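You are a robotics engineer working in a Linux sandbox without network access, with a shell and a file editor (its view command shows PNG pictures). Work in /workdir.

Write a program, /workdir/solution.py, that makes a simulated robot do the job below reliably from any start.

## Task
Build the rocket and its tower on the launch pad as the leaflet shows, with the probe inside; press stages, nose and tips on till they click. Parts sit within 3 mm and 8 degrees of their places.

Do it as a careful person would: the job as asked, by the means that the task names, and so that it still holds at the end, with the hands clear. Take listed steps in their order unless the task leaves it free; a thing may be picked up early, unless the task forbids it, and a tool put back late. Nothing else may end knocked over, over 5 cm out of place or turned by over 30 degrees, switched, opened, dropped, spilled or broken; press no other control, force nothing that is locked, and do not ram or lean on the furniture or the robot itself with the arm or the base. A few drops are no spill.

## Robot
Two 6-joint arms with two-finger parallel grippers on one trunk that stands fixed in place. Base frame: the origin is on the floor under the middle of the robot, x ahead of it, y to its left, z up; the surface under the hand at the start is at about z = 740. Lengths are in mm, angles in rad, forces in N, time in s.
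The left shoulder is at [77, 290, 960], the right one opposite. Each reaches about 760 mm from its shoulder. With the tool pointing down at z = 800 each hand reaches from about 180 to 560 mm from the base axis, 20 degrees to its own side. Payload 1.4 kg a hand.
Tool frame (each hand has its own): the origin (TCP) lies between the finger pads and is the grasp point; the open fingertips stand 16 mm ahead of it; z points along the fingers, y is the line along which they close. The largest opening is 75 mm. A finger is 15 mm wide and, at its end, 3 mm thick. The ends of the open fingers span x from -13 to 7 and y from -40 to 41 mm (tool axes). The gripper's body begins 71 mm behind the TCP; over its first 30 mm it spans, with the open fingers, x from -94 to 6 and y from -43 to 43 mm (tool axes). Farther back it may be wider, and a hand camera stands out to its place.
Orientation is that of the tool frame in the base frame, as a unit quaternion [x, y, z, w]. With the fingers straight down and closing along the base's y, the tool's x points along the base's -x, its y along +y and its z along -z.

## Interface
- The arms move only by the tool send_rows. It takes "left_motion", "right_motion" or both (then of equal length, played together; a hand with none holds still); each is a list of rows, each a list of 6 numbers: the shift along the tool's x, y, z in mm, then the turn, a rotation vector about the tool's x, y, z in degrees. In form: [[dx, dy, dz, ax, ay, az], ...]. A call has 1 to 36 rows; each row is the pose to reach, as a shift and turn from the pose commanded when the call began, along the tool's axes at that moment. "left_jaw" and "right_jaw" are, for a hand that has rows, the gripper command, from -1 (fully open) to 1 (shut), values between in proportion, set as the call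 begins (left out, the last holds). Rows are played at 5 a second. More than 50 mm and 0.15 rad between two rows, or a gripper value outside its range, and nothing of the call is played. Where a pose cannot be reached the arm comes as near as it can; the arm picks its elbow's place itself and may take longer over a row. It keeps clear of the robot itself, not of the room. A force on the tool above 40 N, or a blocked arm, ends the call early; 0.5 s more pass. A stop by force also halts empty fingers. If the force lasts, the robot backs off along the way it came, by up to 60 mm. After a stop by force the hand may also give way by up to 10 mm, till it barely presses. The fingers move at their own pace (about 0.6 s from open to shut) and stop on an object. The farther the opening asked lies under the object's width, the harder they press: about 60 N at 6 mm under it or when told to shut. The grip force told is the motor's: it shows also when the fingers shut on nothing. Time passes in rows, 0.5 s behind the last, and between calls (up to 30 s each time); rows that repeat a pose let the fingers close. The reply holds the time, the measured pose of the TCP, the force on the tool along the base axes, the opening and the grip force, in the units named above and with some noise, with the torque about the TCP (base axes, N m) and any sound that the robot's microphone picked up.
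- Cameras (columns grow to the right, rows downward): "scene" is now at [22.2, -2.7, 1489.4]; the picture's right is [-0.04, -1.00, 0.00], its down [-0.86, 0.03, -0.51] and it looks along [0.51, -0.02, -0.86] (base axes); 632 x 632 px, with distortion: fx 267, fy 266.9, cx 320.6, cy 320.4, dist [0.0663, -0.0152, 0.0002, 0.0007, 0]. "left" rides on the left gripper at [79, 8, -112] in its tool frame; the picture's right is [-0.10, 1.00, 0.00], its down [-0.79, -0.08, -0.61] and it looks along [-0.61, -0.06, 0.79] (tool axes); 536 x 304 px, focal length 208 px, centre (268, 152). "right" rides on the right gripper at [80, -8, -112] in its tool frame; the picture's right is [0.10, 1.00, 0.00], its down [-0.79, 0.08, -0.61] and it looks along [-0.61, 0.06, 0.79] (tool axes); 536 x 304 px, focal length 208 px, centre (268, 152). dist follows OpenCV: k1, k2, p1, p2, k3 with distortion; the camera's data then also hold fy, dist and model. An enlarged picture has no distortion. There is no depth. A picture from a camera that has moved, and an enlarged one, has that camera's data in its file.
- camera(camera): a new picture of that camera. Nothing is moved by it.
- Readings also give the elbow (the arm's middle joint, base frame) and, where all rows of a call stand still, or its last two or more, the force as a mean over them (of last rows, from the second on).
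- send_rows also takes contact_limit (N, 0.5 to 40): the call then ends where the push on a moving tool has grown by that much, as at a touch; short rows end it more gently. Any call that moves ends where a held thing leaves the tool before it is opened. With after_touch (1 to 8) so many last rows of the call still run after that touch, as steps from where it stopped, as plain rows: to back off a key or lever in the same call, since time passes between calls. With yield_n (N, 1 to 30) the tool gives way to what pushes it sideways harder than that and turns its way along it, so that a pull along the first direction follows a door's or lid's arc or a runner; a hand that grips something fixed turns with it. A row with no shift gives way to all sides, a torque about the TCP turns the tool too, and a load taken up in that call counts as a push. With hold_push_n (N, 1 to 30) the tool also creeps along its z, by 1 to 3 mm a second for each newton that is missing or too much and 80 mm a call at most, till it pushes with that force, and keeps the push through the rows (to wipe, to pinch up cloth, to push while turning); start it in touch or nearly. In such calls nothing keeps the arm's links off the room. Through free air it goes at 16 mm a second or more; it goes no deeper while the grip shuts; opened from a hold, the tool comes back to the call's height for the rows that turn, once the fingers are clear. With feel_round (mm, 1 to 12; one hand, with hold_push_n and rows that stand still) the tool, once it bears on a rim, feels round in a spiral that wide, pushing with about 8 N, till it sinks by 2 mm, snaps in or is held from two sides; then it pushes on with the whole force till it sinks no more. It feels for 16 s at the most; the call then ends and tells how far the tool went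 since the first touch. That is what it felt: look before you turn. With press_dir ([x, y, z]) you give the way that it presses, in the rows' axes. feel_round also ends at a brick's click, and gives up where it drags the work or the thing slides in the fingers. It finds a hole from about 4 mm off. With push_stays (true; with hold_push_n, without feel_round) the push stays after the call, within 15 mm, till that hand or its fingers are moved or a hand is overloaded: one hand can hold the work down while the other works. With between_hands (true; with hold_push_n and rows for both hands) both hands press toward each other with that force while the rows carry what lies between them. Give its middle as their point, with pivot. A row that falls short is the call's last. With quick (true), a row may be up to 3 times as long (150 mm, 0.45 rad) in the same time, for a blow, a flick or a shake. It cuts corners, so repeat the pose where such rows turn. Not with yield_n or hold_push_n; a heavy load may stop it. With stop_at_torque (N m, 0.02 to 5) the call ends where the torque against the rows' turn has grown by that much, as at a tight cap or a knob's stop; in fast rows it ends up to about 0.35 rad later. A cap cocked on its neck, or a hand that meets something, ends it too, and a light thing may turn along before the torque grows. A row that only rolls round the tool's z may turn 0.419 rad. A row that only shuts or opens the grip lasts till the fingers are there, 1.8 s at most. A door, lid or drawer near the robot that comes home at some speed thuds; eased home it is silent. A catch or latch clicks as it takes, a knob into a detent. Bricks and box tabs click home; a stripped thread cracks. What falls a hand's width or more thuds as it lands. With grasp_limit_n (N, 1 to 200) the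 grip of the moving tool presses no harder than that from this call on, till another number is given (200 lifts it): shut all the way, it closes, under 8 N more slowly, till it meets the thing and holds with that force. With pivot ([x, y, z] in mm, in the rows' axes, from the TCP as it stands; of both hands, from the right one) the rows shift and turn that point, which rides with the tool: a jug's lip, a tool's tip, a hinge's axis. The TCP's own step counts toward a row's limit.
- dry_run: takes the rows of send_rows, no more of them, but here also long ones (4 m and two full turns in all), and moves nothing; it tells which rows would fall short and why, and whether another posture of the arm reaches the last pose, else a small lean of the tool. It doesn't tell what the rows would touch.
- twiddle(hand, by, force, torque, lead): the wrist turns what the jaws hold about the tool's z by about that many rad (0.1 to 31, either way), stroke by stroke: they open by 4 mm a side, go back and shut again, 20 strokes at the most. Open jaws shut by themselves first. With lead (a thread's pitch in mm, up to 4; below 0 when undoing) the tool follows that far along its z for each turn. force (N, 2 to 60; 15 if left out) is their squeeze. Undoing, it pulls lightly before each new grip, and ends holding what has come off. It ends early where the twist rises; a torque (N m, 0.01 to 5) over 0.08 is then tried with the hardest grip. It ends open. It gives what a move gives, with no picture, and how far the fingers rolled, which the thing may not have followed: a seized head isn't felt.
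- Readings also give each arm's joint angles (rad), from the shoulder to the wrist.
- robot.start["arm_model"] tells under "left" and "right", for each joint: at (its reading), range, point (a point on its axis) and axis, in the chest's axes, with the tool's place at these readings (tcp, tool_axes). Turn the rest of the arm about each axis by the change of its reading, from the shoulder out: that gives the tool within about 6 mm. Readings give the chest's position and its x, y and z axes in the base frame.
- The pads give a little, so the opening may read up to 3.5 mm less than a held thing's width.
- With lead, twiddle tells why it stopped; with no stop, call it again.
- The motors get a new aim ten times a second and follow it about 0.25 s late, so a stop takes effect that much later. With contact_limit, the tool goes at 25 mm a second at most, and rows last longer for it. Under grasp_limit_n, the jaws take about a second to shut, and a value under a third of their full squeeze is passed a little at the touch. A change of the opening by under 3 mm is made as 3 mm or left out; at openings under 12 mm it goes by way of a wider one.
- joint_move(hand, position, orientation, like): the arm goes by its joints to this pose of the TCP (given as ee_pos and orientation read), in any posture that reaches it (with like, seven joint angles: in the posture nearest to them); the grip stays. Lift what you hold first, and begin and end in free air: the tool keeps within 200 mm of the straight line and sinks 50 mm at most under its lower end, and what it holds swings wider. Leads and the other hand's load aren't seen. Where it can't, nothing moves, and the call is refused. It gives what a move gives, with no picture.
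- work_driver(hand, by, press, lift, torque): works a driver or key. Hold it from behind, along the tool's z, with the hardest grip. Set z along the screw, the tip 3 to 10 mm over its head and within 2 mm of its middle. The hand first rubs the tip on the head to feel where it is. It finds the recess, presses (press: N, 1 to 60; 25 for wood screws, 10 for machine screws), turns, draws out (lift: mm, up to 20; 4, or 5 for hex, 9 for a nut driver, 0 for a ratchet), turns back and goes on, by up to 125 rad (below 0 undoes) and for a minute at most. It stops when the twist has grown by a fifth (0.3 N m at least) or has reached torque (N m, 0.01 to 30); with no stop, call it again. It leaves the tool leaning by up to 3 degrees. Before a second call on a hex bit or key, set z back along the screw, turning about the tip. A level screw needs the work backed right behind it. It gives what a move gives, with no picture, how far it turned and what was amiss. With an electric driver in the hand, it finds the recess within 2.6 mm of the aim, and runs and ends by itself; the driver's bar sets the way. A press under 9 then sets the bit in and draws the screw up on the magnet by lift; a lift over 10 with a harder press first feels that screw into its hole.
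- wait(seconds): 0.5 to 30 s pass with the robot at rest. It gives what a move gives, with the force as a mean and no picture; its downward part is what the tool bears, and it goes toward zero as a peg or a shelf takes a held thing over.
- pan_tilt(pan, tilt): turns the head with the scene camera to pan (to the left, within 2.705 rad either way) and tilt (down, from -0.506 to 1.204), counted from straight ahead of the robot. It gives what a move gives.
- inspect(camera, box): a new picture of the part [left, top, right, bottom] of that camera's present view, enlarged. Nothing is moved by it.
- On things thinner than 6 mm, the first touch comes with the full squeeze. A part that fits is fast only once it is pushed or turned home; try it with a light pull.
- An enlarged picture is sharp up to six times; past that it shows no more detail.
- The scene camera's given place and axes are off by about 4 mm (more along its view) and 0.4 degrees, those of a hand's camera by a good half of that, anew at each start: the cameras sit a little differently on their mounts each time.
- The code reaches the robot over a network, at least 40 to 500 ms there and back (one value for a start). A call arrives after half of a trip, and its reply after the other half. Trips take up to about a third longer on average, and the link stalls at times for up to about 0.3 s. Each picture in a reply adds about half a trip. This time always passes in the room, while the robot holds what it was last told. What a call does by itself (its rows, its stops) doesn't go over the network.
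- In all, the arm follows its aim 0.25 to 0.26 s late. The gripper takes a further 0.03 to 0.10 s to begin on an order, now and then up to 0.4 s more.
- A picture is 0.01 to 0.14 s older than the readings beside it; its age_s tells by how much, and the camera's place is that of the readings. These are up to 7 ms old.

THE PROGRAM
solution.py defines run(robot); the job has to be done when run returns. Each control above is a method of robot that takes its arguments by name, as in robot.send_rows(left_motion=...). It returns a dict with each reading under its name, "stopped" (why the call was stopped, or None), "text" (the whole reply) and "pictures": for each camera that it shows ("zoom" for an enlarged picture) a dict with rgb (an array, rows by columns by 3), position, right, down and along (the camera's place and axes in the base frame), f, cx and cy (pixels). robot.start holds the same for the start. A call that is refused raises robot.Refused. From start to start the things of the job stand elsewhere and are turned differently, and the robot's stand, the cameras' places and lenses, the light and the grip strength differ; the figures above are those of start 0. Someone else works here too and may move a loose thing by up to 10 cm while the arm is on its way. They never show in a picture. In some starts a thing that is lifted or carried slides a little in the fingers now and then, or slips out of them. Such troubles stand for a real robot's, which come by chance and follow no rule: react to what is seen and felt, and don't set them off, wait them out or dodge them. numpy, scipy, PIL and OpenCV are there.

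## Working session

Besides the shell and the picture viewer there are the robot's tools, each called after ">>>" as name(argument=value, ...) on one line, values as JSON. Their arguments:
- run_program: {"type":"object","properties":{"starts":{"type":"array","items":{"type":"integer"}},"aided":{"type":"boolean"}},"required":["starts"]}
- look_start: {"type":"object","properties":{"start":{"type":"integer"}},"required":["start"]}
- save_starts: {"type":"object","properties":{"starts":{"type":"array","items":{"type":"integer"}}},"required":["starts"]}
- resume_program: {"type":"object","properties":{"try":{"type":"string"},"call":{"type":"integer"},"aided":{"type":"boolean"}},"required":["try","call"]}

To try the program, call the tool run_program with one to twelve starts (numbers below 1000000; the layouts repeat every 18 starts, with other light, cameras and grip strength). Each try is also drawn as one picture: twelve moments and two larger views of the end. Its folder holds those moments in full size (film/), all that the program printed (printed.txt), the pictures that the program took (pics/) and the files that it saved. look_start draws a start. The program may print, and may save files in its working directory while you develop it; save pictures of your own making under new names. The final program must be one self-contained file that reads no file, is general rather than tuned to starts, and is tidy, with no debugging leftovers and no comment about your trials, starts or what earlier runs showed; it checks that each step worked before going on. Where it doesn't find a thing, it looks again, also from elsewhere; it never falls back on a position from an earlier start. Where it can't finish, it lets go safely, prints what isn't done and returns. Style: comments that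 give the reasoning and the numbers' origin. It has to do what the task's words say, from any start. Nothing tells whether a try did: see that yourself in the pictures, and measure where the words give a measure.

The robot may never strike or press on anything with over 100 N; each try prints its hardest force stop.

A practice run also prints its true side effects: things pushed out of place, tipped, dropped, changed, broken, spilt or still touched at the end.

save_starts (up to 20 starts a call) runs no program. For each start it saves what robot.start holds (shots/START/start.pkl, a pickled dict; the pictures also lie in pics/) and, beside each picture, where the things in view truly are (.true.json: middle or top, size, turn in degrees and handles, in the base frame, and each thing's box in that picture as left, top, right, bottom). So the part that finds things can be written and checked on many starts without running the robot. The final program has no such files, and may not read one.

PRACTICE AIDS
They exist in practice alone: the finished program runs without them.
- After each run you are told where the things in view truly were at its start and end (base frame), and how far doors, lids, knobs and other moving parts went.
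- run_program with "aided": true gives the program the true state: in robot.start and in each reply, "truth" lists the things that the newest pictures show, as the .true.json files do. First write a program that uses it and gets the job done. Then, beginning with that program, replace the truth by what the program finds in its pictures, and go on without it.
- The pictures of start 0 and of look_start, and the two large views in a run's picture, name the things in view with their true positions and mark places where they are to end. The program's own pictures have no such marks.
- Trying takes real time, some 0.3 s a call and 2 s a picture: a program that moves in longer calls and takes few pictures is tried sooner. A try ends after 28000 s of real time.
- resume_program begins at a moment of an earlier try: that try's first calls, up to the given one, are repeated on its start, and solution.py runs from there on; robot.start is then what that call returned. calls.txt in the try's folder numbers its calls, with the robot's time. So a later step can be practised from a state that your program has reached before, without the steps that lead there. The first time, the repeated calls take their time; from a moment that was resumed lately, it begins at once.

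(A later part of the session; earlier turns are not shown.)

```bash
cd /workdir; ls; wc -l src/*.py hooks.py body.py; cat mk2.sh; cat body.py; cat hooks.py
```

```text
__pycache__
bak
body.py
body_drop.py
body_h.py
boxfit.py
bundle.py
dev.py
dims.py
ed.py
exp1.py
exp2.py
exp3.py
exp4.py
exp5.py
exp6.py
hooks.py
kin.py
kin_test.py
lib.py
m.py
mk.sh
mk2.sh
mkh.sh
mont.py
pics
plot.py
pv.py
replay.py
resume.sh
resumeh.sh
runs
sc.py
shots
solution.py
src
start0
t1.py
t10.py
t11.py
t2.py
t20.py
t21.py
t22.py
t23.py
t24.py
t25.py
t26.py
t27.py
t28.py
t29.py
t3.py
t30.py
t31.py
t32.py
t33.py
t34.py
t35.py
t36.py
t37.py
t38.py
t39.py
t4.py
t40.py
t41.py
t5.py
t6.py
t7.py
t8.py
t9.py
tiles
tj.py
tmp
tools.py
tr.py
truth.py
turnfit.py
v.sh
    78 src/p0_head.py
   162 src/p1_shapes.py
   120 src/p2_kinematics.py
   162 src/p3_edges.py
   216 src/p4_parts.py
   179 src/p5_belief.py
   320 src/p6_arm.py
   259 src/p7_plan.py
   227 src/p8_find.py
   307 src/p8b_scene.py
   717 src/p9_job.py
    73 hooks.py
     7 body.py
  2827 total
#!/bin/bash
cd /workdir; cat src/p*.py hooks.py $1 > solution.py; python3 -m py_compile solution.py
def run(robot):
    job=Job(Spy(robot))
    try:
        job.work();job.finish()
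    except Exception:
        DEV.log(traceback.format_exc());raise
    DEV.log('end',DEV.clock())
import pickle,time,os,traceback
from PIL import Image
class Dev:
    n=0;t0=time.time();f=None;save=True;plans=0;last=None
    def log(s,*a):
        if s.f is None: s.f=open('log.txt','w');np.set_printoptions(precision=2,suppress=True,linewidth=190)
        print(*[round(float(x),2) if isinstance(x,(float,np.floating)) else x for x in a],file=s.f,flush=True)
    def clock(s): return round(time.time()-s.t0)
    def reply(s,arm,r):
        if arm.name+'_contact_force' in r: s.last=r
        for l in r['text'].split('\n'):
            if l.startswith(('heard','stopped')): s.log('    !!',l)
    def checkpoint(s,job):
        os.makedirs('ck',exist_ok=True);G=globals();names={id(v):k for k,v in G.items() if isinstance(v,(type,Kind))}
        class P(pickle.Pickler):
            def persistent_id(p,o):
                if o is job.robot: return 'ROBOT'
                if isinstance(o,Picture): o.blurred={};o.rgb=o.rgb[:1,:1]
                return names.get(id(o)) if isinstance(o,Kind) or (isinstance(o,type) and o.__module__==Kind.__module__) else None
        with open('ck/%d.pkl'%s.calls,'wb') as f: P(f).dump(job)
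    def restore(s,path,robot):
        G=globals()
        class U(pickle.Unpickler):
            def persistent_load(u,k): return robot if k=='ROBOT' else G[k]
        if robot is not None: robot.n=s.calls=int(os.path.basename(path)[:-4])
        job=U(open(path,'rb')).load()
        for b in job.stock: b.__dict__.setdefault('fallen',b.lost or (b.kind is not NOSE and b.parent is None and b.world()[2,2]<.9))
        return job
    def force(s,arm): return s.last[arm.name+'_contact_force']
    def plan(s,plan,tiles):
        s.plans+=1
        if s.plans==1: pickle.dump([dict(rgb=t.rgb.astype('u1'),f=t.f,cx=t.centre[0]+.5,cy=t.centre[1]+.5,position=t.given[:3,3],right=t.given[:3,0],down=t.given[:3,1],along=t.given[:3,2]) for t in tiles],open('tiles.pkl','wb'))
    def observed(s,job,pic,camera,bodies):
        s.n+=1
        s.log('      pic',s.n,' '.join('%s:%d/%.2f/%.1f'%(b.kind.name[:4]+b.kind.name[-1],*b.last) for b in bodies if getattr(b,'last',(0,))[0]))
        truth=getattr(job.robot,'truth',None)
        if truth:
            for b in bodies[-1:]:
                if getattr(b,'last',(0,))[0] and len(bodies)<25:
                    c=apply(b.world(),b.kind.shape.centre)
                    t=min(truth,key=lambda t:np.linalg.norm(c-t['centre']))
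                    if np.linalg.norm(c-t['centre'])<15: s.log('      pic err',b.kind.name,c-t['centre'],'tilt',np.degrees(np.arccos(min(b.world()[2,2],1))),t['tilt'])
        if not s.save: return
        arm=camera.parent
        if arm and not np.abs(pic.turn-np.eye(4)).any():
            pickle.dump(dict(n=s.n,pic=s.pics,cam=camera.world()@pic.turn,tool=arm.world(),opening=arm.opening,bodies=[(b.kind.name,b.world(),b.built,b is arm.held,getattr(b,'last',None) if b in bodies else None) for b in job.bodies()]),s.sf);s.sf.flush()
        th=job.things(camera.parent);E=Edges(pic,camera.world()@pic.turn,th,range(len(th)))
        im=pic.rgb.clip(0,255).astype('u1').copy()
        if len(E.pixel):
            off,st=E.match(2.5)
            for p,o,t in zip(E.pixel,off,st): cv2.circle(im,tuple(np.round(p*4).astype(int).tolist()),2,(0,255,0) if t>.2 and abs(o)<1.3 else (255,0,255),-1,cv2.LINE_AA,2)
        cv2.putText(im,str(s.n),(4,16),0,.5,(0,255,255))
        os.makedirs('ov',exist_ok=True);Image.fromarray(im).save('ov/%03d.jpg'%s.n,quality=88)
DEV=Dev()
class Spy:
    """Wraps the robot; keeps a trace of all calls and logs unusual reply lines."""
    STD=('clock','left_','right_','chest','head pan','left joints allow','right joints allow','heard','stopped','stops so far')
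    def __init__(s,robot):
        s._r=robot;s.start=robot.start;s.Refused=robot.Refused;s.n=0;s.f=open('trace.pkl','wb');DEV.sf=open('scenes2.pkl','wb');DEV.pics=-1;s.truth=None
    def __getattr__(s,name):
        fn=getattr(s._r,name)
        def call(**k):
            r=fn(**k);s.n+=1
            if 'truth' in r: s.truth=r['truth']
            odd=[l for l in r['text'].split('\n') if l.strip() and not l.startswith(s.STD)]
            if name in('camera','inspect'): DEV.pics+=1
            else:
                for l in odd: DEV.log('    ##',s.n,name,l[:260])
            pickle.dump((s.n,name,k,{a:b for a,b in r.items() if a!='pictures'},DEV.extra),s.f);s.f.flush();DEV.extra=None
            DEV.calls=s.n
            return r
        return call
DEV.extra=None;DEV.calls=0
```

```bash
cd /workdir; grep -n "# dev" src/*.py | head -80
```

```text
src/p6_arm.py:135:        DEV.reply(self, reply)  # dev
src/p6_arm.py:170:            DEV.extra = (self.name, self.q, self.aim, np.array(path[k:k + 36]))  # dev
src/p6_arm.py:196:        except self.robot.Refused as refusal:  # dev
src/p6_arm.py:197:            DEV.log('    !! refused', refusal)  # dev
src/p6_arm.py:198:            return  # dev
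src/p7_plan.py:258:    DEV.log('    travel', len(best[1]), survey(best[1])[0].round()[::2].astype(int))  # dev
src/p8_find.py:61:        self.notes = []  # dev
src/p8_find.py:157:        self.last = worth[0] / area, share  # dev
src/p8_find.py:191:                    self.notes.append(self.last)  # dev
src/p8b_scene.py:64:            DEV.log('    rolled', roll / DEG)  # dev
src/p8b_scene.py:86:                DEV.log('    slid', body.kind.name, fit.share, wider.share, wider.twist / spread(1, 1))  # dev
src/p8b_scene.py:89:        body.last = (fit.count, fit.share, fit.surprise if fit.count else 0)  # dev
src/p8b_scene.py:104:        DEV.log('      pic orient', fit.count, fit.share, fit.twist / spread(1, 1))  # dev
src/p8b_scene.py:113:        DEV.observed(self, picture, camera, bodies)  # dev
src/p8b_scene.py:204:            DEV.log('  found', body.kind.name, T[:3, 3], round(T[2, 2], 2), 'was', body.world()[:3, 3] if not body.lost else '-')  # dev
src/p8b_scene.py:253:        DEV.plan(plan, tiles)  # dev
src/p8b_scene.py:261:        DEV.observed(self, plan, self.head, self.bodies())  # dev
src/p9_job.py:56:    def note(self, what):  # dev
src/p9_job.py:57:        DEV.log('   ', what, self.offset(), twist_of(inverse(self.seat()) @ self.body.world())[:3] / DEG, 'F', DEV.force(self.arm))  # dev
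src/p9_job.py:90:            DEV.log('    hover', ((miss - gap * drop) / spread(1, 1))[:5], gap, looked)  # dev
src/p9_job.py:121:            self.note('slide %d' % forces[0])  # dev
src/p9_job.py:129:        self.note('slid')  # dev
src/p9_job.py:137:        DEV.log('    lifts host', lifted, self.host.T[:3, 3] - seated[:3, 3])  # dev
src/p9_job.py:150:            self.note('landed')  # dev
src/p9_job.py:178:                self.note('press %d' % force)  # dev
src/p9_job.py:203:        self.note('left')  # dev
src/p9_job.py:378:        DEV.log('  centred after', k, miss / spread(1, 1))  # dev
src/p9_job.py:383:        DEV.log('  gripped', arm.opening)  # dev
src/p9_job.py:434:            before = body.T  # dev
src/p9_job.py:436:            DEV.log('  lifted', arm.sound, twist_of(inverse(before @ G @ shift(*PINCH)) @ body.T @ G @ shift(*PINCH)) / spread(1, 1), arm.opening)  # dev
src/p9_job.py:448:            DEV.log('!! no hand over', np.sort(costs)[:6])  # dev
src/p9_job.py:450:        DEV.log('== hand over', giver.name, 'G', G[:3, 2], apply(G, PINCH), 'at', place[:3, 3], np.sort(costs)[:3], 'call', DEV.calls)  # dev
src/p9_job.py:496:        DEV.log('  put down', twist_of(inverse(T) @ now) / spread(1, 1), DEV.force(arm))  # dev
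src/p9_job.py:541:        tool = self.attempt[1]  # dev
src/p9_job.py:542:        DEV.log('== step', step, 'deliver' if holder else 'pick', body.kind.name, arm.name, 'cost', route.cost, 'lean', round(np.degrees(np.arctan2(-tool[2, 0], -tool[2, 2]))), 'at', tool[:3, 3].round(), 'seat' if route.target.seat else 'table', 'short', route.short, 't', DEV.clock(), 'call', DEV.calls)  # dev
src/p9_job.py:607:                DEV.log('!! SETBACK', setback)  # dev
src/p9_job.py:619:                    DEV.log('== recover', [b.kind.name for b in self.unsure()])  # dev
src/p9_job.py:622:                    DEV.checkpoint(self)  # dev
src/p9_job.py:626:                DEV.log('!! SETBACK', setback)  # dev
src/p9_job.py:651:        DEV.log('== straighten', arm.name, cost.min(), G[:3, 2])  # dev
src/p9_job.py:659:                DEV.log('   hand at', apply(inverse(self.goal(len(STEPS) - 2)) @ arm.world(), PINCH))  # dev
src/p9_job.py:676:                DEV.log('!! last look doubts', body.kind.name)  # dev
src/p9_job.py:681:        DEV.log('== last look: tower off', self.tower_off(), [(x['centre'], x['tilt']) for x in self.robot.truth or [] if 'tower' in x['name']], self.pad.world()[:3, 3])  # dev
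src/p9_job.py:696:                    DEV.checkpoint(self)  # dev
src/p9_job.py:699:                DEV.log('!! SETBACK', setback)  # dev
```

```bash
cd /workdir; cp -r src bak/src_m; sed -n 1,330p src/p9_job.py
```

```text
# ---------------------------------------------------------------------------
# Fitting a part into its seat
# ---------------------------------------------------------------------------

IN_HAND = spread((0.7, 1.5, 0.7), 1.0)          # just after the grip, along the tool's axes
IN_SEAT = spread((0.5, 0.5, 1.0), (0.25, 0.25, 0.4))    # the seats have about 0.3 mm of play
SWAY = spread((2.5, 2.5, 0.5), 0.2)     # the tower is loose in its socket, and leans toward its arm by up to 5 degrees
DROOP = spread((0.5, 4, 0.5), 0.2)     # and the arm is loose on the tower's post: it hangs by about 4 degrees
HOME = 1.5      # mm over its place up to which a part counts as seated: half of what the task allows


class Fitting:
    """Brings the part in a hand to `place` in the frame of `host`, or to `short` mm over it."""

    def __init__(self, scene, arm, host, place, short):
        self.scene, self.arm, self.host, self.place, self.short = scene, arm, host, place, short
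        self.body, self.kind = arm.held, arm.held.kind
        self.foot = np.array([3.0 if self.kind is FIN else 0, 0, 0])    # the middle of what enters the seat
        self.clicks, self.hold = arm.clicks, arm.held.T
        self.both_cameras = self.kind is TOWER_ARM      # the hand sees it end-on, the head from the side

    def seat(self):
        return self.host.world() @ self.place

    def tool_at(self, height):
        return self.seat() @ shift(0, 0, height) @ inverse(self.body.T)

    def offset(self):
        return apply(inverse(self.seat()) @ self.body.world(), self.foot) - self.foot

    def level(self):
        return self.offset()[2]

    def entered(self):
        """Within 7 mm sideways a part that misses its seat stands on it, within 15 mm one that goes on a stud.
        A tip grips its stud from 2 mm down, and gets no farther till it is pressed."""
        level, aside = (self.kind.depth - 1, 15) if self.kind.clicks else (0.7 * self.kind.depth, 7)
        return self.level() < level and np.linalg.norm(self.offset()[:2]) < aside

    def look(self):
        """Measures the part and the seat in one picture: what is wrong with the arm then drops out."""
        scene, arm = self.scene, self.arm
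        scene.check_hold(arm)
        below = apply(self.seat(), self.kind.shape.corners - [0, 0, 25])
        points = np.vstack([scene.outline(self.body), below[below[:, 2] > TABLE_Z]])
        self.body.loosen(0.1 * IN_HAND, inverse(self.body.T) @ shift(*PINCH))
        if self.both_cameras:
            scene.compare(scene.head_picture(points), scene.head, self.body)
        return self.body in scene.compare(scene.picture(arm, points), arm.camera, self.body)

    def check_grip(self):
        """With the part slid in the fingers, the hand may not fit in beside the seat any more."""
        if np.linalg.norm(twist_of(shift(*-PINCH) @ self.body.T @ inverse(self.hold) @ shift(*PINCH)) / spread(5, 3)) > 1:
            raise Mishap(f'the {self.kind.name} has slid in the fingers')

    def note(self, what):  # dev
        DEV.log('   ', what, self.offset(), twist_of(inverse(self.seat()) @ self.body.world())[:3] / DEG, 'F', DEV.force(self.arm))  # dev

    def unsettle_host(self):
        if self.host.kind is TOWER:
            self.scene.right_tower(self.host)
        for body in self.host.line()[:-1]:
            body.loosen(0.4 * IN_SEAT)

    def approach(self):
        self.unsettle_host()
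        self.host.doubts = 0
        self.scene.travel(self.arm, self.arm.joints_above(self.tool_at(self.kind.depth + 4), 18))
        self.scene.look_round(self.arm)
        if not self.look():
            self.arm.sound = False
            raise Setback(f'the {self.kind.name} does not show in the hand')
        if self.host.doubts > 1:
            raise Mishap(f'the {self.host.kind.name} is not as it was left')
        self.check_grip()

    def align(self, aside):
        """Hovers 5 mm over the seat, such that the shoulder alone can lower the part onto it, `aside` of its
        middle: one joint moves far more truly than six. Gives the shoulder's turn for that."""
        arm, depth = self.arm, self.kind.depth
        arm.line_to(shift(*aside) @ self.tool_at(depth + 6), 8.0)
        looked = False
        for k in range(18):
            miss, J = arm.miss(shift(*aside) @ self.tool_at(depth), apply(self.body.T, self.foot))
            gap, drop = -miss[5], J[:, 1] / -J[5, 1]
            # The chamfers take in about 1 mm; what the joints cannot do at once is asked for less and less.
            allowed = spread((1.0, 1.0, 30 if self.kind.round else 1.2), 0.45) * (1 + 0.08 * k)
            weigh = (np.eye(6) + np.outer(drop, np.eye(6)[5])) / allowed[:, None]
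            weigh[5, 5] = 1 / 4
            DEV.log('    hover', ((miss - gap * drop) / spread(1, 1))[:5], gap, looked)  # dev
            if gap < 1.5:
                arm.follow([arm.q + np.eye(6)[1] * (5 - gap) / J[5, 1]], 4.0)
                looked = False
            elif k > 0 and not arm.nudge(miss - 5 * drop, J, weigh):
                looked = False
            elif looked and k > 0:
                break
            else:
                self.look()
                looked = True
        self.check_grip()
        if np.linalg.norm((miss - gap * drop)[3:]) > 4:
            raise Setback(f'the {self.kind.name} does not come over its seat')
        return (max(gap, 0) + 3) / -J[5, 1]

    def push(self, q, force, jab=False):
        return self.arm.push(q, -force * self.seat()[:3, 2], apply(self.body.T, self.foot), jab)

    def joints_toward(self, height):
        """The joints for another level, with the part left where the seat has guided it sideways. But a
        booster leans away under a push, so a tip is kept over its place."""
        now = self.arm.world() if self.kind is TIP else self.tool_at(self.level())
        change = self.arm.joints_for(self.tool_at(height)) - self.arm.joints_for(now)
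        return self.arm.q + np.nan_to_num(change)

    def slide(self, forces):
        """Pushes the part down 6 mm at a time, with the next force whenever it has stuck."""
        forces = list(forces)
        while forces and (level := self.level()) > self.short + 0.7:
            self.push(self.joints_toward(max(level - 6, self.short - 1)), forces[0])
            self.note('slide %d' % forces[0])  # dev
            if level - self.level() < 1.5:
                forces.pop(0)
        self.push(self.arm.q, 1.5)
        self.arm.loosen(0.15 * DEG)
        if self.host.kind is TOWER:
            self.host.loosen(0.5 * SWAY)
        self.look()
        self.note('slid')  # dev

    def lifts_host(self):
        """A tip that has gripped its stud after all takes the booster up with it. That is then put back."""
        seated = self.host.T
        self.host.loosen(JOLTED)
        self.scene.look_at(self.arm, self.host)
        lifted = self.host.T[2, 3] > seated[2, 3] + 3
        DEV.log('    lifts host', lifted, self.host.T[:3, 3] - seated[:3, 3])  # dev
        self.host.put(self.host.parent, seated, IN_SEAT)
        if lifted:
            self.arm.line_to(self.tool_at(self.kind.depth - 4), 4.0, free=False)
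        return lifted

    def enter(self):
        """The hand's camera judges distance least well. So later tries begin a little farther or nearer,
        and the head looks on too."""
        away = unit((self.seat() - self.arm.camera.world())[:3, 3] * [1, 1, 0])
        for k, aside in enumerate((0, 0, 1.3, -1.3, 2.6, -2.6)):
            turn = self.align(aside * away)
            self.arm.follow([self.arm.q + np.eye(6)[1] * turn], 4.0, free=False)
            self.note('landed')  # dev
            if self.kind.round:
                self.place = self.place @ rot(2, yaw_of(inverse(self.seat()) @ self.body.world()))
            self.slide((4, 6, 8, 11))
            if self.kind.clicks and (k == 3 or self.kind is TIP) and not self.entered():
                self.slide((16, 22))
            if self.entered() or self.arm.clicks > self.clicks:
                return
            self.body.loosen(0.5 * IN_HAND, inverse(self.body.T) @ shift(*PINCH))
            self.arm.line_to(shift(0, 0, 7) @ self.arm.world(), 8.0)
            if self.kind is TIP and self.lifts_host():
                return
            self.unsettle_host()
            self.both_cameras = True
            self.look()
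        self.arm.line_to(self.tool_at(self.kind.depth + 15))
        self.arm.sound = False
        raise Setback(f'the {self.kind.name} does not go in')

    def press(self, regripped):
        """Ever harder till the click. A stretched arm counts as blocked once it has pushed with about 28 N
        for 0.4 s: what is needed beyond that is given in short jabs. A hand that lies nearly level is
        blocked by half as much: it only sets the part on, to be taken again from above."""
        arm, q, blocked = self.arm, self.joints_toward(-1), False
        most = 28 / strain(arm.q[None], apply(inverse(arm.base), self.seat()[:3, 3]))[0] ** 0.25
        for force in (12, 16, 20, 24, 28, 33, 38, 43) if regripped or most > 18 else (0.75 * most,):
            if arm.clicks == self.clicks:
                blocked |= not self.push(q, force, jab=blocked)
                self.note('press %d' % force)  # dev
        self.push(arm.q, 1.5)
        arm.loosen(0.2 * DEG)

    def run(self):
        scene, arm, body = self.scene, self.arm, self.body
        try:
            if not (regripped := self.entered()):
                self.approach()
                self.enter()
            if self.kind.clicks:
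                self.press(regripped)
            elif self.level() > self.short + HOME:
                self.slide((8, 12, 16))
        finally:
            body.clicked |= arm.clicks > self.clicks
        # What is let go short of its place may slide on.
        level = 0 if body.clicked else max(self.level(), 0)
        self.push(arm.q, 0)
        body.put(self.host, self.place @ shift(0, 0, level / 3), spread((1, 1, 2), (0.6, 0.6, 1.5 + level / 2)))
        if body.kind is TOWER_ARM:
            # Its hub is loose on the post, and its weight tips it by 4 degrees about the hub's edge.
            body.T = body.T @ shift(11, 0, 0) @ rot(1, 3 * DEG) @ shift(-11, 0, 0)
            self.host.loosen(SWAY)
        scene.release(arm)
        self.note('left')  # dev


# ---------------------------------------------------------------------------
# The job
# ---------------------------------------------------------------------------

FLAT_KINDS = FIN, TOWER_ARM     # once these have fallen over, one hand alone cannot stand them up
Route = collections.namedtuple('Route', 'cost body arm grip width sound target turn short')


class Job(Scene):
    MOVES_A_STEP = 24       # picks, put-downs and setbacks after which a step is given up

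    def __init__(self, robot):
        super().__init__(robot)
        self.placed = [None] * len(STEPS)
        self.pad.built = True
        self.troubles, self.attempt = [], None
        self.moves = collections.Counter()

    # -- the leaflet --

    def open_steps(self):
        return [step for step, body in enumerate(self.placed) if not (body and body.built)]

    def host(self, step):
        return self.pad if STEPS[step][1] is None else self.placed[STEPS[step][1]]

    def goal(self, step):
        _, below, place = STEPS[step]
        return (self.pad.world() if below is None else self.goal(below)) @ place

    def right_tower(self, tower):
        """Without its arm, the tower stands about upright again."""
        tower.put(self.pad, STEPS[self.placed.index(tower)][2], 0.5 * SWAY)

    def loose(self):
        return [body for body in self.bodies() if not body.built and body.kind is not RACK]

    def room_at(self, step, body):
        """The room when a step has come: earlier parts are in their places then, and gone from the table."""
        to_do = self.open_steps()
        gone = {STEPS[k][0] for k in to_do if k < step} - {STEPS[step][0]}
        others = [b for b in self.bodies() if b is not body and b.kind not in gone and not (b.built and b.parent)]
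        return np.vstack([b.kind.room(b.world()) for b in others] + [self.clutter]
                         + [kind.room(self.goal(k)) for k, (kind, _, _) in enumerate(STEPS) if k < step or k not in to_do])

    # -- choosing --

    def route(self, body, step, detours=True):
        """The next leg on the cheapest way of a body to its seat in a step."""
        kind, room, later = body.kind, self.room(body), self.room_at(step, body)
        held, upright = isinstance(body.parent, Arm), body.world()[2, 2] > 0.97
        router = Router(self.arms, kind, self.troubles, body if held else None)
        start = router.hand(body.parent) if held else router.station(body.world(), room)
        target = end = router.seat(self.goal(step), later)
        now = step == self.open_steps()[0]
        cost = best_move(start, end)[0] if now else np.inf
        if detours and cost > 2 * MOVE_COST and np.isfinite(start.cost.min()):
            lying = [] if upright or kind in FLAT_KINDS else [min(kind.rests[1:], key=lambda rest: abs(rest - body.world())[2, 2])]
            stations = router.between(self.spots, np.vstack([room, later]), lying)
            if kind is TOWER_ARM and now:
                # On the tower but turned wrongly, it can be taken flatter than from the table.
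                turned = [router.seat(end.T @ Q, room) for Q in QUARTERS[1:]]
                stations += [station._replace(cost=station.cost + MOVE_COST) for station in turned]
            around, first = best_detour(start, end, stations)
            if around < cost:
                cost, target = around, first
            if np.isinf(cost) and kind in FLAT_KINDS and not held and not upright:
                handing = [second_grips(kind, G, width).min() if usable else np.inf
                           for G, width, usable in zip(kind.grips, kind.widths, np.isfinite(start.cost).any(0))]
                target = start._replace(cost=np.add(handing, 3 * MOVE_COST))
                cost = best_move(start, target)[0]
        i, g = best_move(start, target)[1]
        grip = router.grips[g] if held else kind.alike[start.turn[i, g]] @ router.grips[g]
        return Route(cost, body, self.arms[i], grip, router.widths[g], router.sound[g], target,
                     kind.alike[target.turn[i, g]], target.short[i, g])

    def last_step_for(self, body):
        return [step for step in self.open_steps() if STEPS[step][0] is body.kind][-1]

    def graspable(self, body, room):
        return np.isfinite(Router(self.arms, body.kind).station(body.world(), room).cost.min())

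    def make_way(self, body, depth=2):
        """A route that takes off a neighbour which keeps the hand from a body, or else a neighbour of that;
        None if there is none."""
        if not depth or self.graspable(body, self.room(body)):
            return None
        near = sorted(self.loose(), key=lambda other: np.linalg.norm((self.middle(other) - self.middle(body))[:2, 3]))
        in_the_way = [other for other in near[1:7] if other.kind is not body.kind and self.graspable(body, self.room(body, other))]
        for other in in_the_way:
            if np.isfinite((route := self.route(other, self.last_step_for(other))).cost):
                return route
        return next(filter(None, (self.make_way(other, depth - 1) for other in in_the_way)), None)

    def choose(self, step):
        """First comes any part that the growing rocket would put out of reach, then the part of this step."""
        for body in self.loose():
            if body.kind not in (FIN, STEPS[step][0]):
                later = self.last_step_for(body)
                if not self.graspable(body, self.room_at(later, body)):
                    route = self.route(body, later)
                    if route := route if np.isfinite(route.cost) else self.make_way(body):
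                        return route
        options = [body for body in self.loose() if body.kind is STEPS[step][0]]
        # One that is in this seat already is finished first; next comes one that has fallen, before it is built in.
        options = ([body for body in options if self.in_seat(body, step)]
                   or [body for body in options if body.world()[2, 2] < 0.7 and self.graspable(body, self.room(body))]
                   or options)
        routes = [self.route(body, step, detours=False) for body in options]
        if min((route.cost for route in routes), default=0) > 2 * MOVE_COST:
            routes = [self.route(body, step) for body in options]
        routes = [route for route in routes if np.isfinite(route.cost)] or filter(None, map(self.make_way, options))
        return min(routes, key=lambda route: route.cost, default=None)

    def in_seat(self, body, step, level=None):
        """Is it in this step's seat, and not over `level` mm short of home (or else: at all entered)?"""
        seat = self.host(step).world() @ STEPS[step][2]
        off = inverse(seat) @ body.kind.nearest(body.world(), seat)
        return (np.linalg.norm(off[:2, 3]) < 3 and off[2, 3] < (level or body.kind.depth - 1)
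                and np.linalg.norm(twist_of(off)[:3]) < 8 * DEG)

    def accept(self, step):
        """Ticks a step off if its part has been seen at home, having clicked where it should. One that
        will go no farther in try after try may be nearly the task's 3 mm short."""
        level = min(HOME + 0.15 * self.moves[step], 2.8)
```

```bash
cd /workdir; sed -n 330,720p src/p9_job.py
```

```text
        level = min(HOME + 0.15 * self.moves[step], 2.8)
        for body in self.loose():
            if (body.kind is STEPS[step][0] and body.parent is self.host(step) and not body.doubts
                    and body.clicked >= body.kind.clicks and self.in_seat(body, step, level)):
                body.relabel(inverse(body.T) @ body.kind.nearest(body.T, STEPS[step][2]))
                body.settle(STEPS[step][2], IN_SEAT * (1, 1, 10 if body.kind.round else 1, 1, 1, 1))
                body.built, self.placed[step] = True, body
                return True
        return False

    # -- handling --

    def opening(self, tool, width, body):
        """As wide round a part as the neighbours allow, up to 13 mm a side."""
        room = self.room(body)
        gap = next((gap for gap in (13, 10, 7.5, 6) if np.isfinite(hand_cost(tool[None], width + 2 * gap + 2, room)[0])),
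                   FINGER_GAP - 0.5)
        return min(width + 2 * gap, FULL_OPENING)

    def over(self, tool, body):
        """How far the tool has to rise for the fingertips to be over a body."""
        return self.outline(body)[:, 2].max() - apply(tool, PINCH)[2] + 10

    def check_hold(self, arm):
        """Shut on nothing, the fingers read about 0; the thinnest part, a fin, reads 3 mm. After
        a slip they may have caught the part's top where it landed."""
        body = arm.held
        if body and (arm.slipped or arm.opening < 1.5):
            self.lose(arm)
            raise Mishap(f'the {body.kind.name} is not in the hand')
        if body and abs(arm.opening - arm.width) > 2.5:
            arm.sound = False

    def lose(self, arm):
        body, arm.held, arm.slipped = arm.held, None, False
        self.rest(body, body.world(), ON_TABLE)
        body.lost = body.fallen = True
        arm.grip(arm.width + 2 * FINGER_GAP)

    def centre(self, arm, body, G):
        """Brings the open fingers to the grip G on a body, to within 1.5 to 3 mm and 2 to 3 degrees."""
        axes = (body.world() @ G)[:3, :3].T
        weigh = np.zeros((7, 6))
        weigh[:3, :3], weigh[3:6, 3:], weigh[6, 5] = axes / (np.c_[2, 3, 2].T * DEG), axes / np.c_[3, 1.5, 3].T, 1 / 1.5
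        for k in range(6):
            miss, J = arm.miss(body.world() @ G, PINCH)
            if arm.nudge(miss, J, weigh / (1 + 0.1 * k)):
                break
        DEV.log('  centred after', k, miss / spread(1, 1))  # dev

    def grasp(self, arm, body, G, width, sound):
        """Shuts the fingers. The pads centre the part and square it up; its place and turn in their plane stay."""
        arm.grip(0)
        DEV.log('  gripped', arm.opening)  # dev
        if isinstance(body.parent, Body):
            self.unsettle(body.parent, 0.3 * ON_TABLE if body.kind is FIN else IN_SEAT)
        pinch, middle = shift(*PINCH), shift(*apply(G, PINCH))
        off = twist_of(inverse(arm.world() @ pinch) @ body.world() @ G @ pinch) * [0, 1, 0, 1, 0, 1]
        askew = body.kind is TOWER_ARM and not sound and not by_ends(G)
        if askew:
            G = middle @ rot(2, -wrap(np.arctan2(-G[0, 1], G[1, 1]), np.pi)) @ inverse(middle) @ G
        body.put(arm, pinch @ small_pose(off) @ inverse(G @ pinch), IN_HAND, G @ pinch)
        if not sound:
            body.loosen(spread((2, 2, 15 * askew), 2), middle)
        arm.held, arm.sound, arm.width = body, sound, width - 1     # the pads give by 1 mm
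        self.check_hold(arm)

    def pick(self, route, lift):
        arm, body, G, parent = route.arm, route.body, route.grip, route.body.parent
        tool = body.world() @ G
        self.travel(arm, arm.joints_above(tool, self.over(tool, body) + 15),
                    **arm.jaw(self.opening(tool, route.width, body)))

        def moved():
            """So far from where it was thought to be, it may need another grip."""
            return np.linalg.norm(twist_of(inverse(tool) @ body.world() @ G) / spread(8, 20)) > 1

        for _ in range(3):
            if (body not in self.look_round(arm) or body.fallen) and not self.look_at(arm, body):
                body.doubts = 2
                raise Mishap(f'the {body.kind.name} is not where it was')
            if moved():
                return
            # The fingers come straight down on either side of it.
            miss, _ = arm.miss(body.world() @ G, PINCH)
            if (aside := np.linalg.norm(miss[3:5])) > 2.5:
                arm.line_to(shift(0, 0, -miss[5]) @ body.world() @ G)
            if aside < 7:
                break
        tool = body.world() @ G
        arm.line_to(shift(0, 0, 1.5) @ tool)
        if (not self.look_at(arm, body) and body.doubts) or moved():
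            body.doubts = 2
            raise Setback(f'the {body.kind.name} is not between the fingers')
        self.centre(arm, body, G)
        if body.kind is FIN and by_ends(G):
            arm.line_to(shift(0, 0, -6) @ arm.world(), 3.0, free=False)     # till the fingertips touch the ground
        self.grasp(arm, body, G, route.width, route.sound)
        if lift:
            body.clicked = False
            arm.line_to(shift(0, 0, 25) @ arm.world(), 10.0)
            if body.kind is TOWER_ARM and parent:
                self.right_tower(parent)
            self.check_hold(arm)
            before = body.T  # dev
            arm.sound &= self.look_at(arm, body) or body in self.observe(self.head_picture(self.outline(body)), self.head, [body])
            DEV.log('  lifted', arm.sound, twist_of(inverse(before @ G @ shift(*PINCH)) @ body.T @ G @ shift(*PINCH)) / spread(1, 1), arm.opening)  # dev

    def hand_over(self, giver, step):
        """The other hand takes the part with a grip that can stand it up. False if there is no way to."""
        body, kind, taker = giver.held, giver.held.kind, self.arms[giver is self.arms[0]]
        onward = Router([taker], kind).seat(self.goal(step), self.room_at(step, body)).cost[0]
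        costs = second_grips(kind, inverse(body.T), giver.opening) + np.minimum(onward, MOVE_COST + 5 * (1 + kind.grips[:, 2, 2]))
        for g in np.argsort(costs)[:min(np.isfinite(costs).sum(), 6)]:
            G, width = kind.grips[g], kind.widths[g]
            if (place := meeting(giver, taker, G, self.room(body), self.rng)) is not None:
                break
        else:
            DEV.log('!! no hand over', np.sort(costs)[:6])  # dev
            return False
        DEV.log('== hand over', giver.name, 'G', G[:3, 2], apply(G, PINCH), 'at', place[:3, 3], np.sort(costs)[:3], 'call', DEV.calls)  # dev
        self.travel(giver, giver.joints_for(place @ inverse(body.T)))
        self.check_hold(giver)
        self.look_at(giver, body)
        self.move(taker, taker.joints_above(body.world() @ G @ shift(0, 0, -STAND_BACK), 0), **taker.jaw(width + 20))
        try:
            for back in (40, 20, 0):
                if not self.look_at(taker, body) and back < 40:
                    raise Setback(f'the other hand does not see the {kind.name}')
                taker.line_to(body.world() @ G @ shift(0, 0, -back), 8.0)
            self.look_at(taker, body)
            self.centre(taker, body, G)
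            taker.grip(0)
            if abs(taker.opening - width + 1) > 1.5:
                raise Setback(f'the other hand has missed the {kind.name}')
            self.grasp(taker, body, G, width, True)
            giver.held = None
        finally:
            empty = taker if giver.held else giver
            empty.grip(width + 20 if giver.held else giver.opening + 15)
            empty.line_to(empty.world() @ shift(0, 0, -STAND_BACK), 8.0)
            self.park(empty)
        body.loosen(SLID / 2, G @ shift(*PINCH))
        self.check_hold(taker)
        taker.sound &= self.look_at(taker, body)
        return True

    def release(self, arm):
        """Opens the hand, lifts it off the part and checks that the part has stayed."""
        body, arm.held = arm.held, None
        arm.grip(self.opening(arm.world(), arm.opening + 1, body))
        arm.line_to(shift(0, 0, self.over(arm.world(), body) + 12) @ arm.world(), 10.0)
        if not self.look_at(arm, body) and not self.look_for(body):
            body.doubts = 2
            raise Setback(f'the {body.kind.name} is not where it was let go')

    def put_down(self, arm, T):
        body = arm.held
        self.travel(arm, arm.joints_above(T @ inverse(body.T), 30))
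        self.check_hold(arm)
        self.look_round(arm)
        self.look_at(arm, body)
        arm.line_to(shift(0, 0, 7) @ T @ inverse(body.T), 10.0)
        # The joints' springs turn the 4 mm too many into a push of a newton or two.
        arm.line_to(shift(0, 0, -4) @ T @ inverse(body.T), 4.0, free=False)
        now = body.world()
        DEV.log('  put down', twist_of(inverse(T) @ now) / spread(1, 1), DEV.force(arm))  # dev
        arm.push(arm.q, np.zeros(3), PINCH)
        self.rest(body, shift(*(now - T)[:2, 3], 0) @ T, ON_TABLE)
        self.release(arm)

    def lay_down(self, arm):
        """For a hold that is good for nothing: lowers it on a free spot till the hand sinks no more."""
        body, room = arm.held, self.room(arm.held)
        spots = self.spots[np.argsort(np.linalg.norm(self.spots - arm.world()[:3, 3], axis=1)
                                      - 5 * np.minimum(distances(self.spots, room), 130))]
        for spot in spots:
            T = on_table(*spot[:2], np.arctan2(*(spot - arm.base[:3, 3])[1::-1])) @ rot(1, -20 * DEG) @ TOOL_DOWN
            if all(np.isfinite(posture_cost(arm.joints_for(shift(0, 0, up) @ T))) for up in (20, 120)):
                self.travel(arm, arm.joints_above(T, 120))
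                break
        for _ in range(25):
            height = arm.world()[2, 3]
            arm.line_to(shift(0, 0, -8) @ arm.world(), 4.0, free=False)
            if arm.world()[2, 3] > min(height - 3, height * (height > TABLE_Z + 30)):
                break
        self.lose(arm)
        raise Mishap(f'the {body.kind.name} has been laid down unseen')

    def advance(self, step):
        """One move toward a step: a pick, a put-down or the fitting."""
        for body in self.bodies():
            if body.parent is None and body is not self.pad:
                self.unsettle(body, 0.12 * ON_TABLE)
        holder = next((arm for arm in self.arms if arm.held), None)
        if holder:
            self.check_hold(holder)
            body = holder.held
            route = self.route(body, step if body.kind is STEPS[step][0] else self.last_step_for(body))
            if np.isinf(route.cost) and body.kind in FLAT_KINDS and body.doubts < 2:
                if self.hand_over(holder, self.last_step_for(body) if body.kind is not STEPS[step][0] else step):
                    return
        else:
            route = self.choose(step)
        if holder and (np.isinf(route.cost) or body.doubts > 3):
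            self.lay_down(holder)
        if route is None or np.isinf(route.cost):
            self.moves[step] += 4       # so that this is tried a few times only
            raise Setback(f'no way is found to fit the {STEPS[step][0].name}')
        arm, body = route.arm, route.body
        self.attempt = arm, (route.target.T @ route.turn if holder else body.world()) @ route.grip
        tool = self.attempt[1]  # dev
        DEV.log('== step', step, 'deliver' if holder else 'pick', body.kind.name, arm.name, 'cost', route.cost, 'lean', round(np.degrees(np.arctan2(-tool[2, 0], -tool[2, 2]))), 'at', tool[:3, 3].round(), 'seat' if route.target.seat else 'table', 'short', route.short, 't', DEV.clock(), 'call', DEV.calls)  # dev
        if not holder:
            self.pick(route, lift=not (route.target.seat and self.in_seat(body, step)))
        elif route.target.seat:
            body.relabel(inverse(route.turn))
            place = STEPS[step][2] @ inverse(self.goal(step)) @ route.target.T
            Fitting(self, arm, self.host(step), place, route.short).run()
        else:
            self.put_down(arm, route.target.T @ route.turn)

    def recheck(self, body):
        """Looks again at a part that should be in a seat. If it is not home there, its step is open again."""
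        body.loosen(JOLTED)
        body.built = False
        body.doubts = 0 if self.look_for(body) else 2
        if body in self.placed:
            self.accept(self.placed.index(body))

    def seek_in_seat(self, step, within):
        """A part that was last seen `within` so many mm of the step's seat may have dropped into it."""
        kind, _, place = STEPS[step]
        for body in self.unsure():
            if body.kind is kind and np.linalg.norm((body.world() - self.goal(step))[:2, 3]) < within:
                if kind is TOWER_ARM:
                    place = min((place @ Q for Q in QUARTERS), key=lambda T: np.linalg.norm(self.host(step).world() @ T - body.world()))
                body.put(self.host(step), place @ shift(0, 0, kind.depth / 3), spread(0, (0, 0, kind.depth / 3)))
                body.lost = False
                self.recheck(body)
                body.lost = body.doubts > 0
                return

    def recover(self, step):
        """Lifts the hands, and finds what is lost or in doubt: from the hand, from the head, from all round."""
        away = [arm for arm in self.arms if not arm.parked()]
        for arm in away:
            self.check_hold(arm)
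            if arm.world()[2, 3] < TABLE_Z + 200:
                with contextlib.suppress(Setback):
                    arm.follow(climb(arm, arm.q)[:4], 10.0, free=False)
            self.check_hold(arm)
        self.seek_in_seat(step, 15)
        for arm in away:
            self.glance(arm)
        if self.unsure():
            self.survey()
            self.search()
        host = self.host(step)
        if host.doubts > 1 and host is not self.pad:
            self.recheck(host)
        self.seek_in_seat(step, np.inf)
        for body in self.unsure():
            body.doubts = 1     # it may only be hidden

    def prepare(self):
        """Finds the things and calibrates the hands' cameras on them. True if the pad has been found."""
        for _ in range(3):
            try:
                self.survey()
                if self.pad.lost:
                    self.search()
                if not self.pad.lost:
                    for arm in self.arms:
                        self.calibrate(arm)
                    break
            except (Setback, self.robot.Refused) as setback:
                DEV.log('!! SETBACK', setback)  # dev
                print('Setback:', setback)
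        return not self.pad.lost

    def build(self):
        shaken = bool(self.unsure())
        while (steps := self.open_steps()) and self.moves[step := steps[0]] < self.MOVES_A_STEP:
            try:
                self.attempt = None
                fitting = any(arm.held and self.in_seat(arm.held, step) for arm in self.arms)
                if shaken or (not fitting and any(not body.lost for body in self.unsure())):
                    shaken = False
                    DEV.log('== recover', [b.kind.name for b in self.unsure()])  # dev
                    self.recover(step)
                elif not self.accept(step):
                    DEV.checkpoint(self)  # dev
                    self.moves[step] += 1
                    self.advance(step)
            except (Setback, self.robot.Refused) as setback:
                DEV.log('!! SETBACK', setback)  # dev
                print('Setback:', setback)
                if self.attempt and not isinstance(setback, Mishap):
                    self.troubles.append(self.attempt)
                self.moves[step] += self.attempt is None
                shaken = True

    # -- the end --

    def tower_off(self):
        """How far the tower's lean takes its top from its place (mm). Along its view the head sees that
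        so poorly that it counts half."""
        top = (0, 0, TOWER.height)
        return np.linalg.norm((apply(self.placed[-2].world(), top) - apply(self.goal(len(STEPS) - 2), top)) * [0.5, 1, 0])

    def straighten(self, push):
        """Its arm tips the tower toward the rocket till it bears on its socket's wall. Tilted back by a
        finger, it levers its foot up to that wall; let down slowly, it then stays upright."""
        upright, router, room = self.goal(len(STEPS) - 2), Router(self.arms, ASTRIDE), self.room(self.placed[-1])
        before, astride, back, clear = shift(-45, 0, 0), shift(0, 0, 0), shift(0, 12 + push, 0), shift(0, 3, 0)
        cost = sum(router.costs(upright @ place, room, 0, False)[0] for place in (before, astride, clear))
        if np.isinf(cost.min()):
            raise Setback('no hand gets at the tower')
        i, g = np.unravel_index(cost.argmin(), cost.shape)
        arm, G = self.arms[i], ASTRIDE.grips[g]
        DEV.log('== straighten', arm.name, cost.min(), G[:3, 2])  # dev
        self.travel(arm, arm.joints_above(upright @ before @ G, 0), **arm.jaw(48))
        self.look_round(arm)
        try:
            for place, step in ((before, 8.0), (astride, 8.0), (astride, 4.0), (back, 3.0), (clear, 0.8)):
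                arm.line_to(self.goal(len(STEPS) - 2) @ place @ G, step, free=step > 3)
                if place is astride:
                    self.look_round(arm)
                DEV.log('   hand at', apply(inverse(self.goal(len(STEPS) - 2)) @ arm.world(), PINCH))  # dev
        finally:
            arm.line_to(upright @ before @ clear @ G, 8.0)

    def passes(self):
        """The last look, from the head. A part that is not in its place has its step opened again;
        tail, fins and probe are locked in by the parts over them."""
        for arm in self.arms:
            self.park(arm)
        tower, beam = self.placed[-2:]
        tower.loosen(SWAY)
        beam.loosen(DROOP, shift(11, 0, 0))
        for body in self.placed:
            body.doubts = 0
        self.compare(self.head_picture(np.vstack([self.outline(body) for body in self.placed])), self.head)
        for body in self.placed[::-1]:
            if body.doubts and body.kind not in (TAIL, FIN, PROBE):
                DEV.log('!! last look doubts', body.kind.name)  # dev
                self.recheck(body)
                if body.doubts and not body.kind.clicks:
                    self.rest(body, body.world(), ON_TABLE)
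                    body.lost = True
        DEV.log('== last look: tower off', self.tower_off(), [(x['centre'], x['tilt']) for x in self.robot.truth or [] if 'tower' in x['name']], self.pad.world()[:3, 3])  # dev
        return not self.open_steps() and self.tower_off() < 2

    def work(self):
        if self.prepare():
            self.complete()

    def complete(self):
        # A push of 6.5 mm tilts the tower by 3.8 degrees; its play is about 2.
        for push in (6.5, 8, 9, 9, None):
            self.build()
            try:
                if self.open_steps() or self.passes():
                    return
                if push and not self.open_steps():
                    DEV.checkpoint(self)  # dev
                    self.straighten(push)
            except Setback as setback:
                DEV.log('!! SETBACK', setback)  # dev
                print('Setback:', setback)

    def finish(self):
        """Lays down what is still held, takes the hands away and tells how far the job has got."""
        for arm in self.arms:
            with contextlib.suppress(Setback, self.robot.Refused):
                if arm.held:
                    self.lay_down(arm)
            with contextlib.suppress(Setback, self.robot.Refused):
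                self.park(arm)
        if undone := [STEPS[step][0].name for step in self.open_steps()]:
            print('Not done:', ', '.join(undone))
        elif self.tower_off() > 3:
            print('All is built, but the tower is not upright.')
        else:
            print('The rocket and its tower are built.')
```

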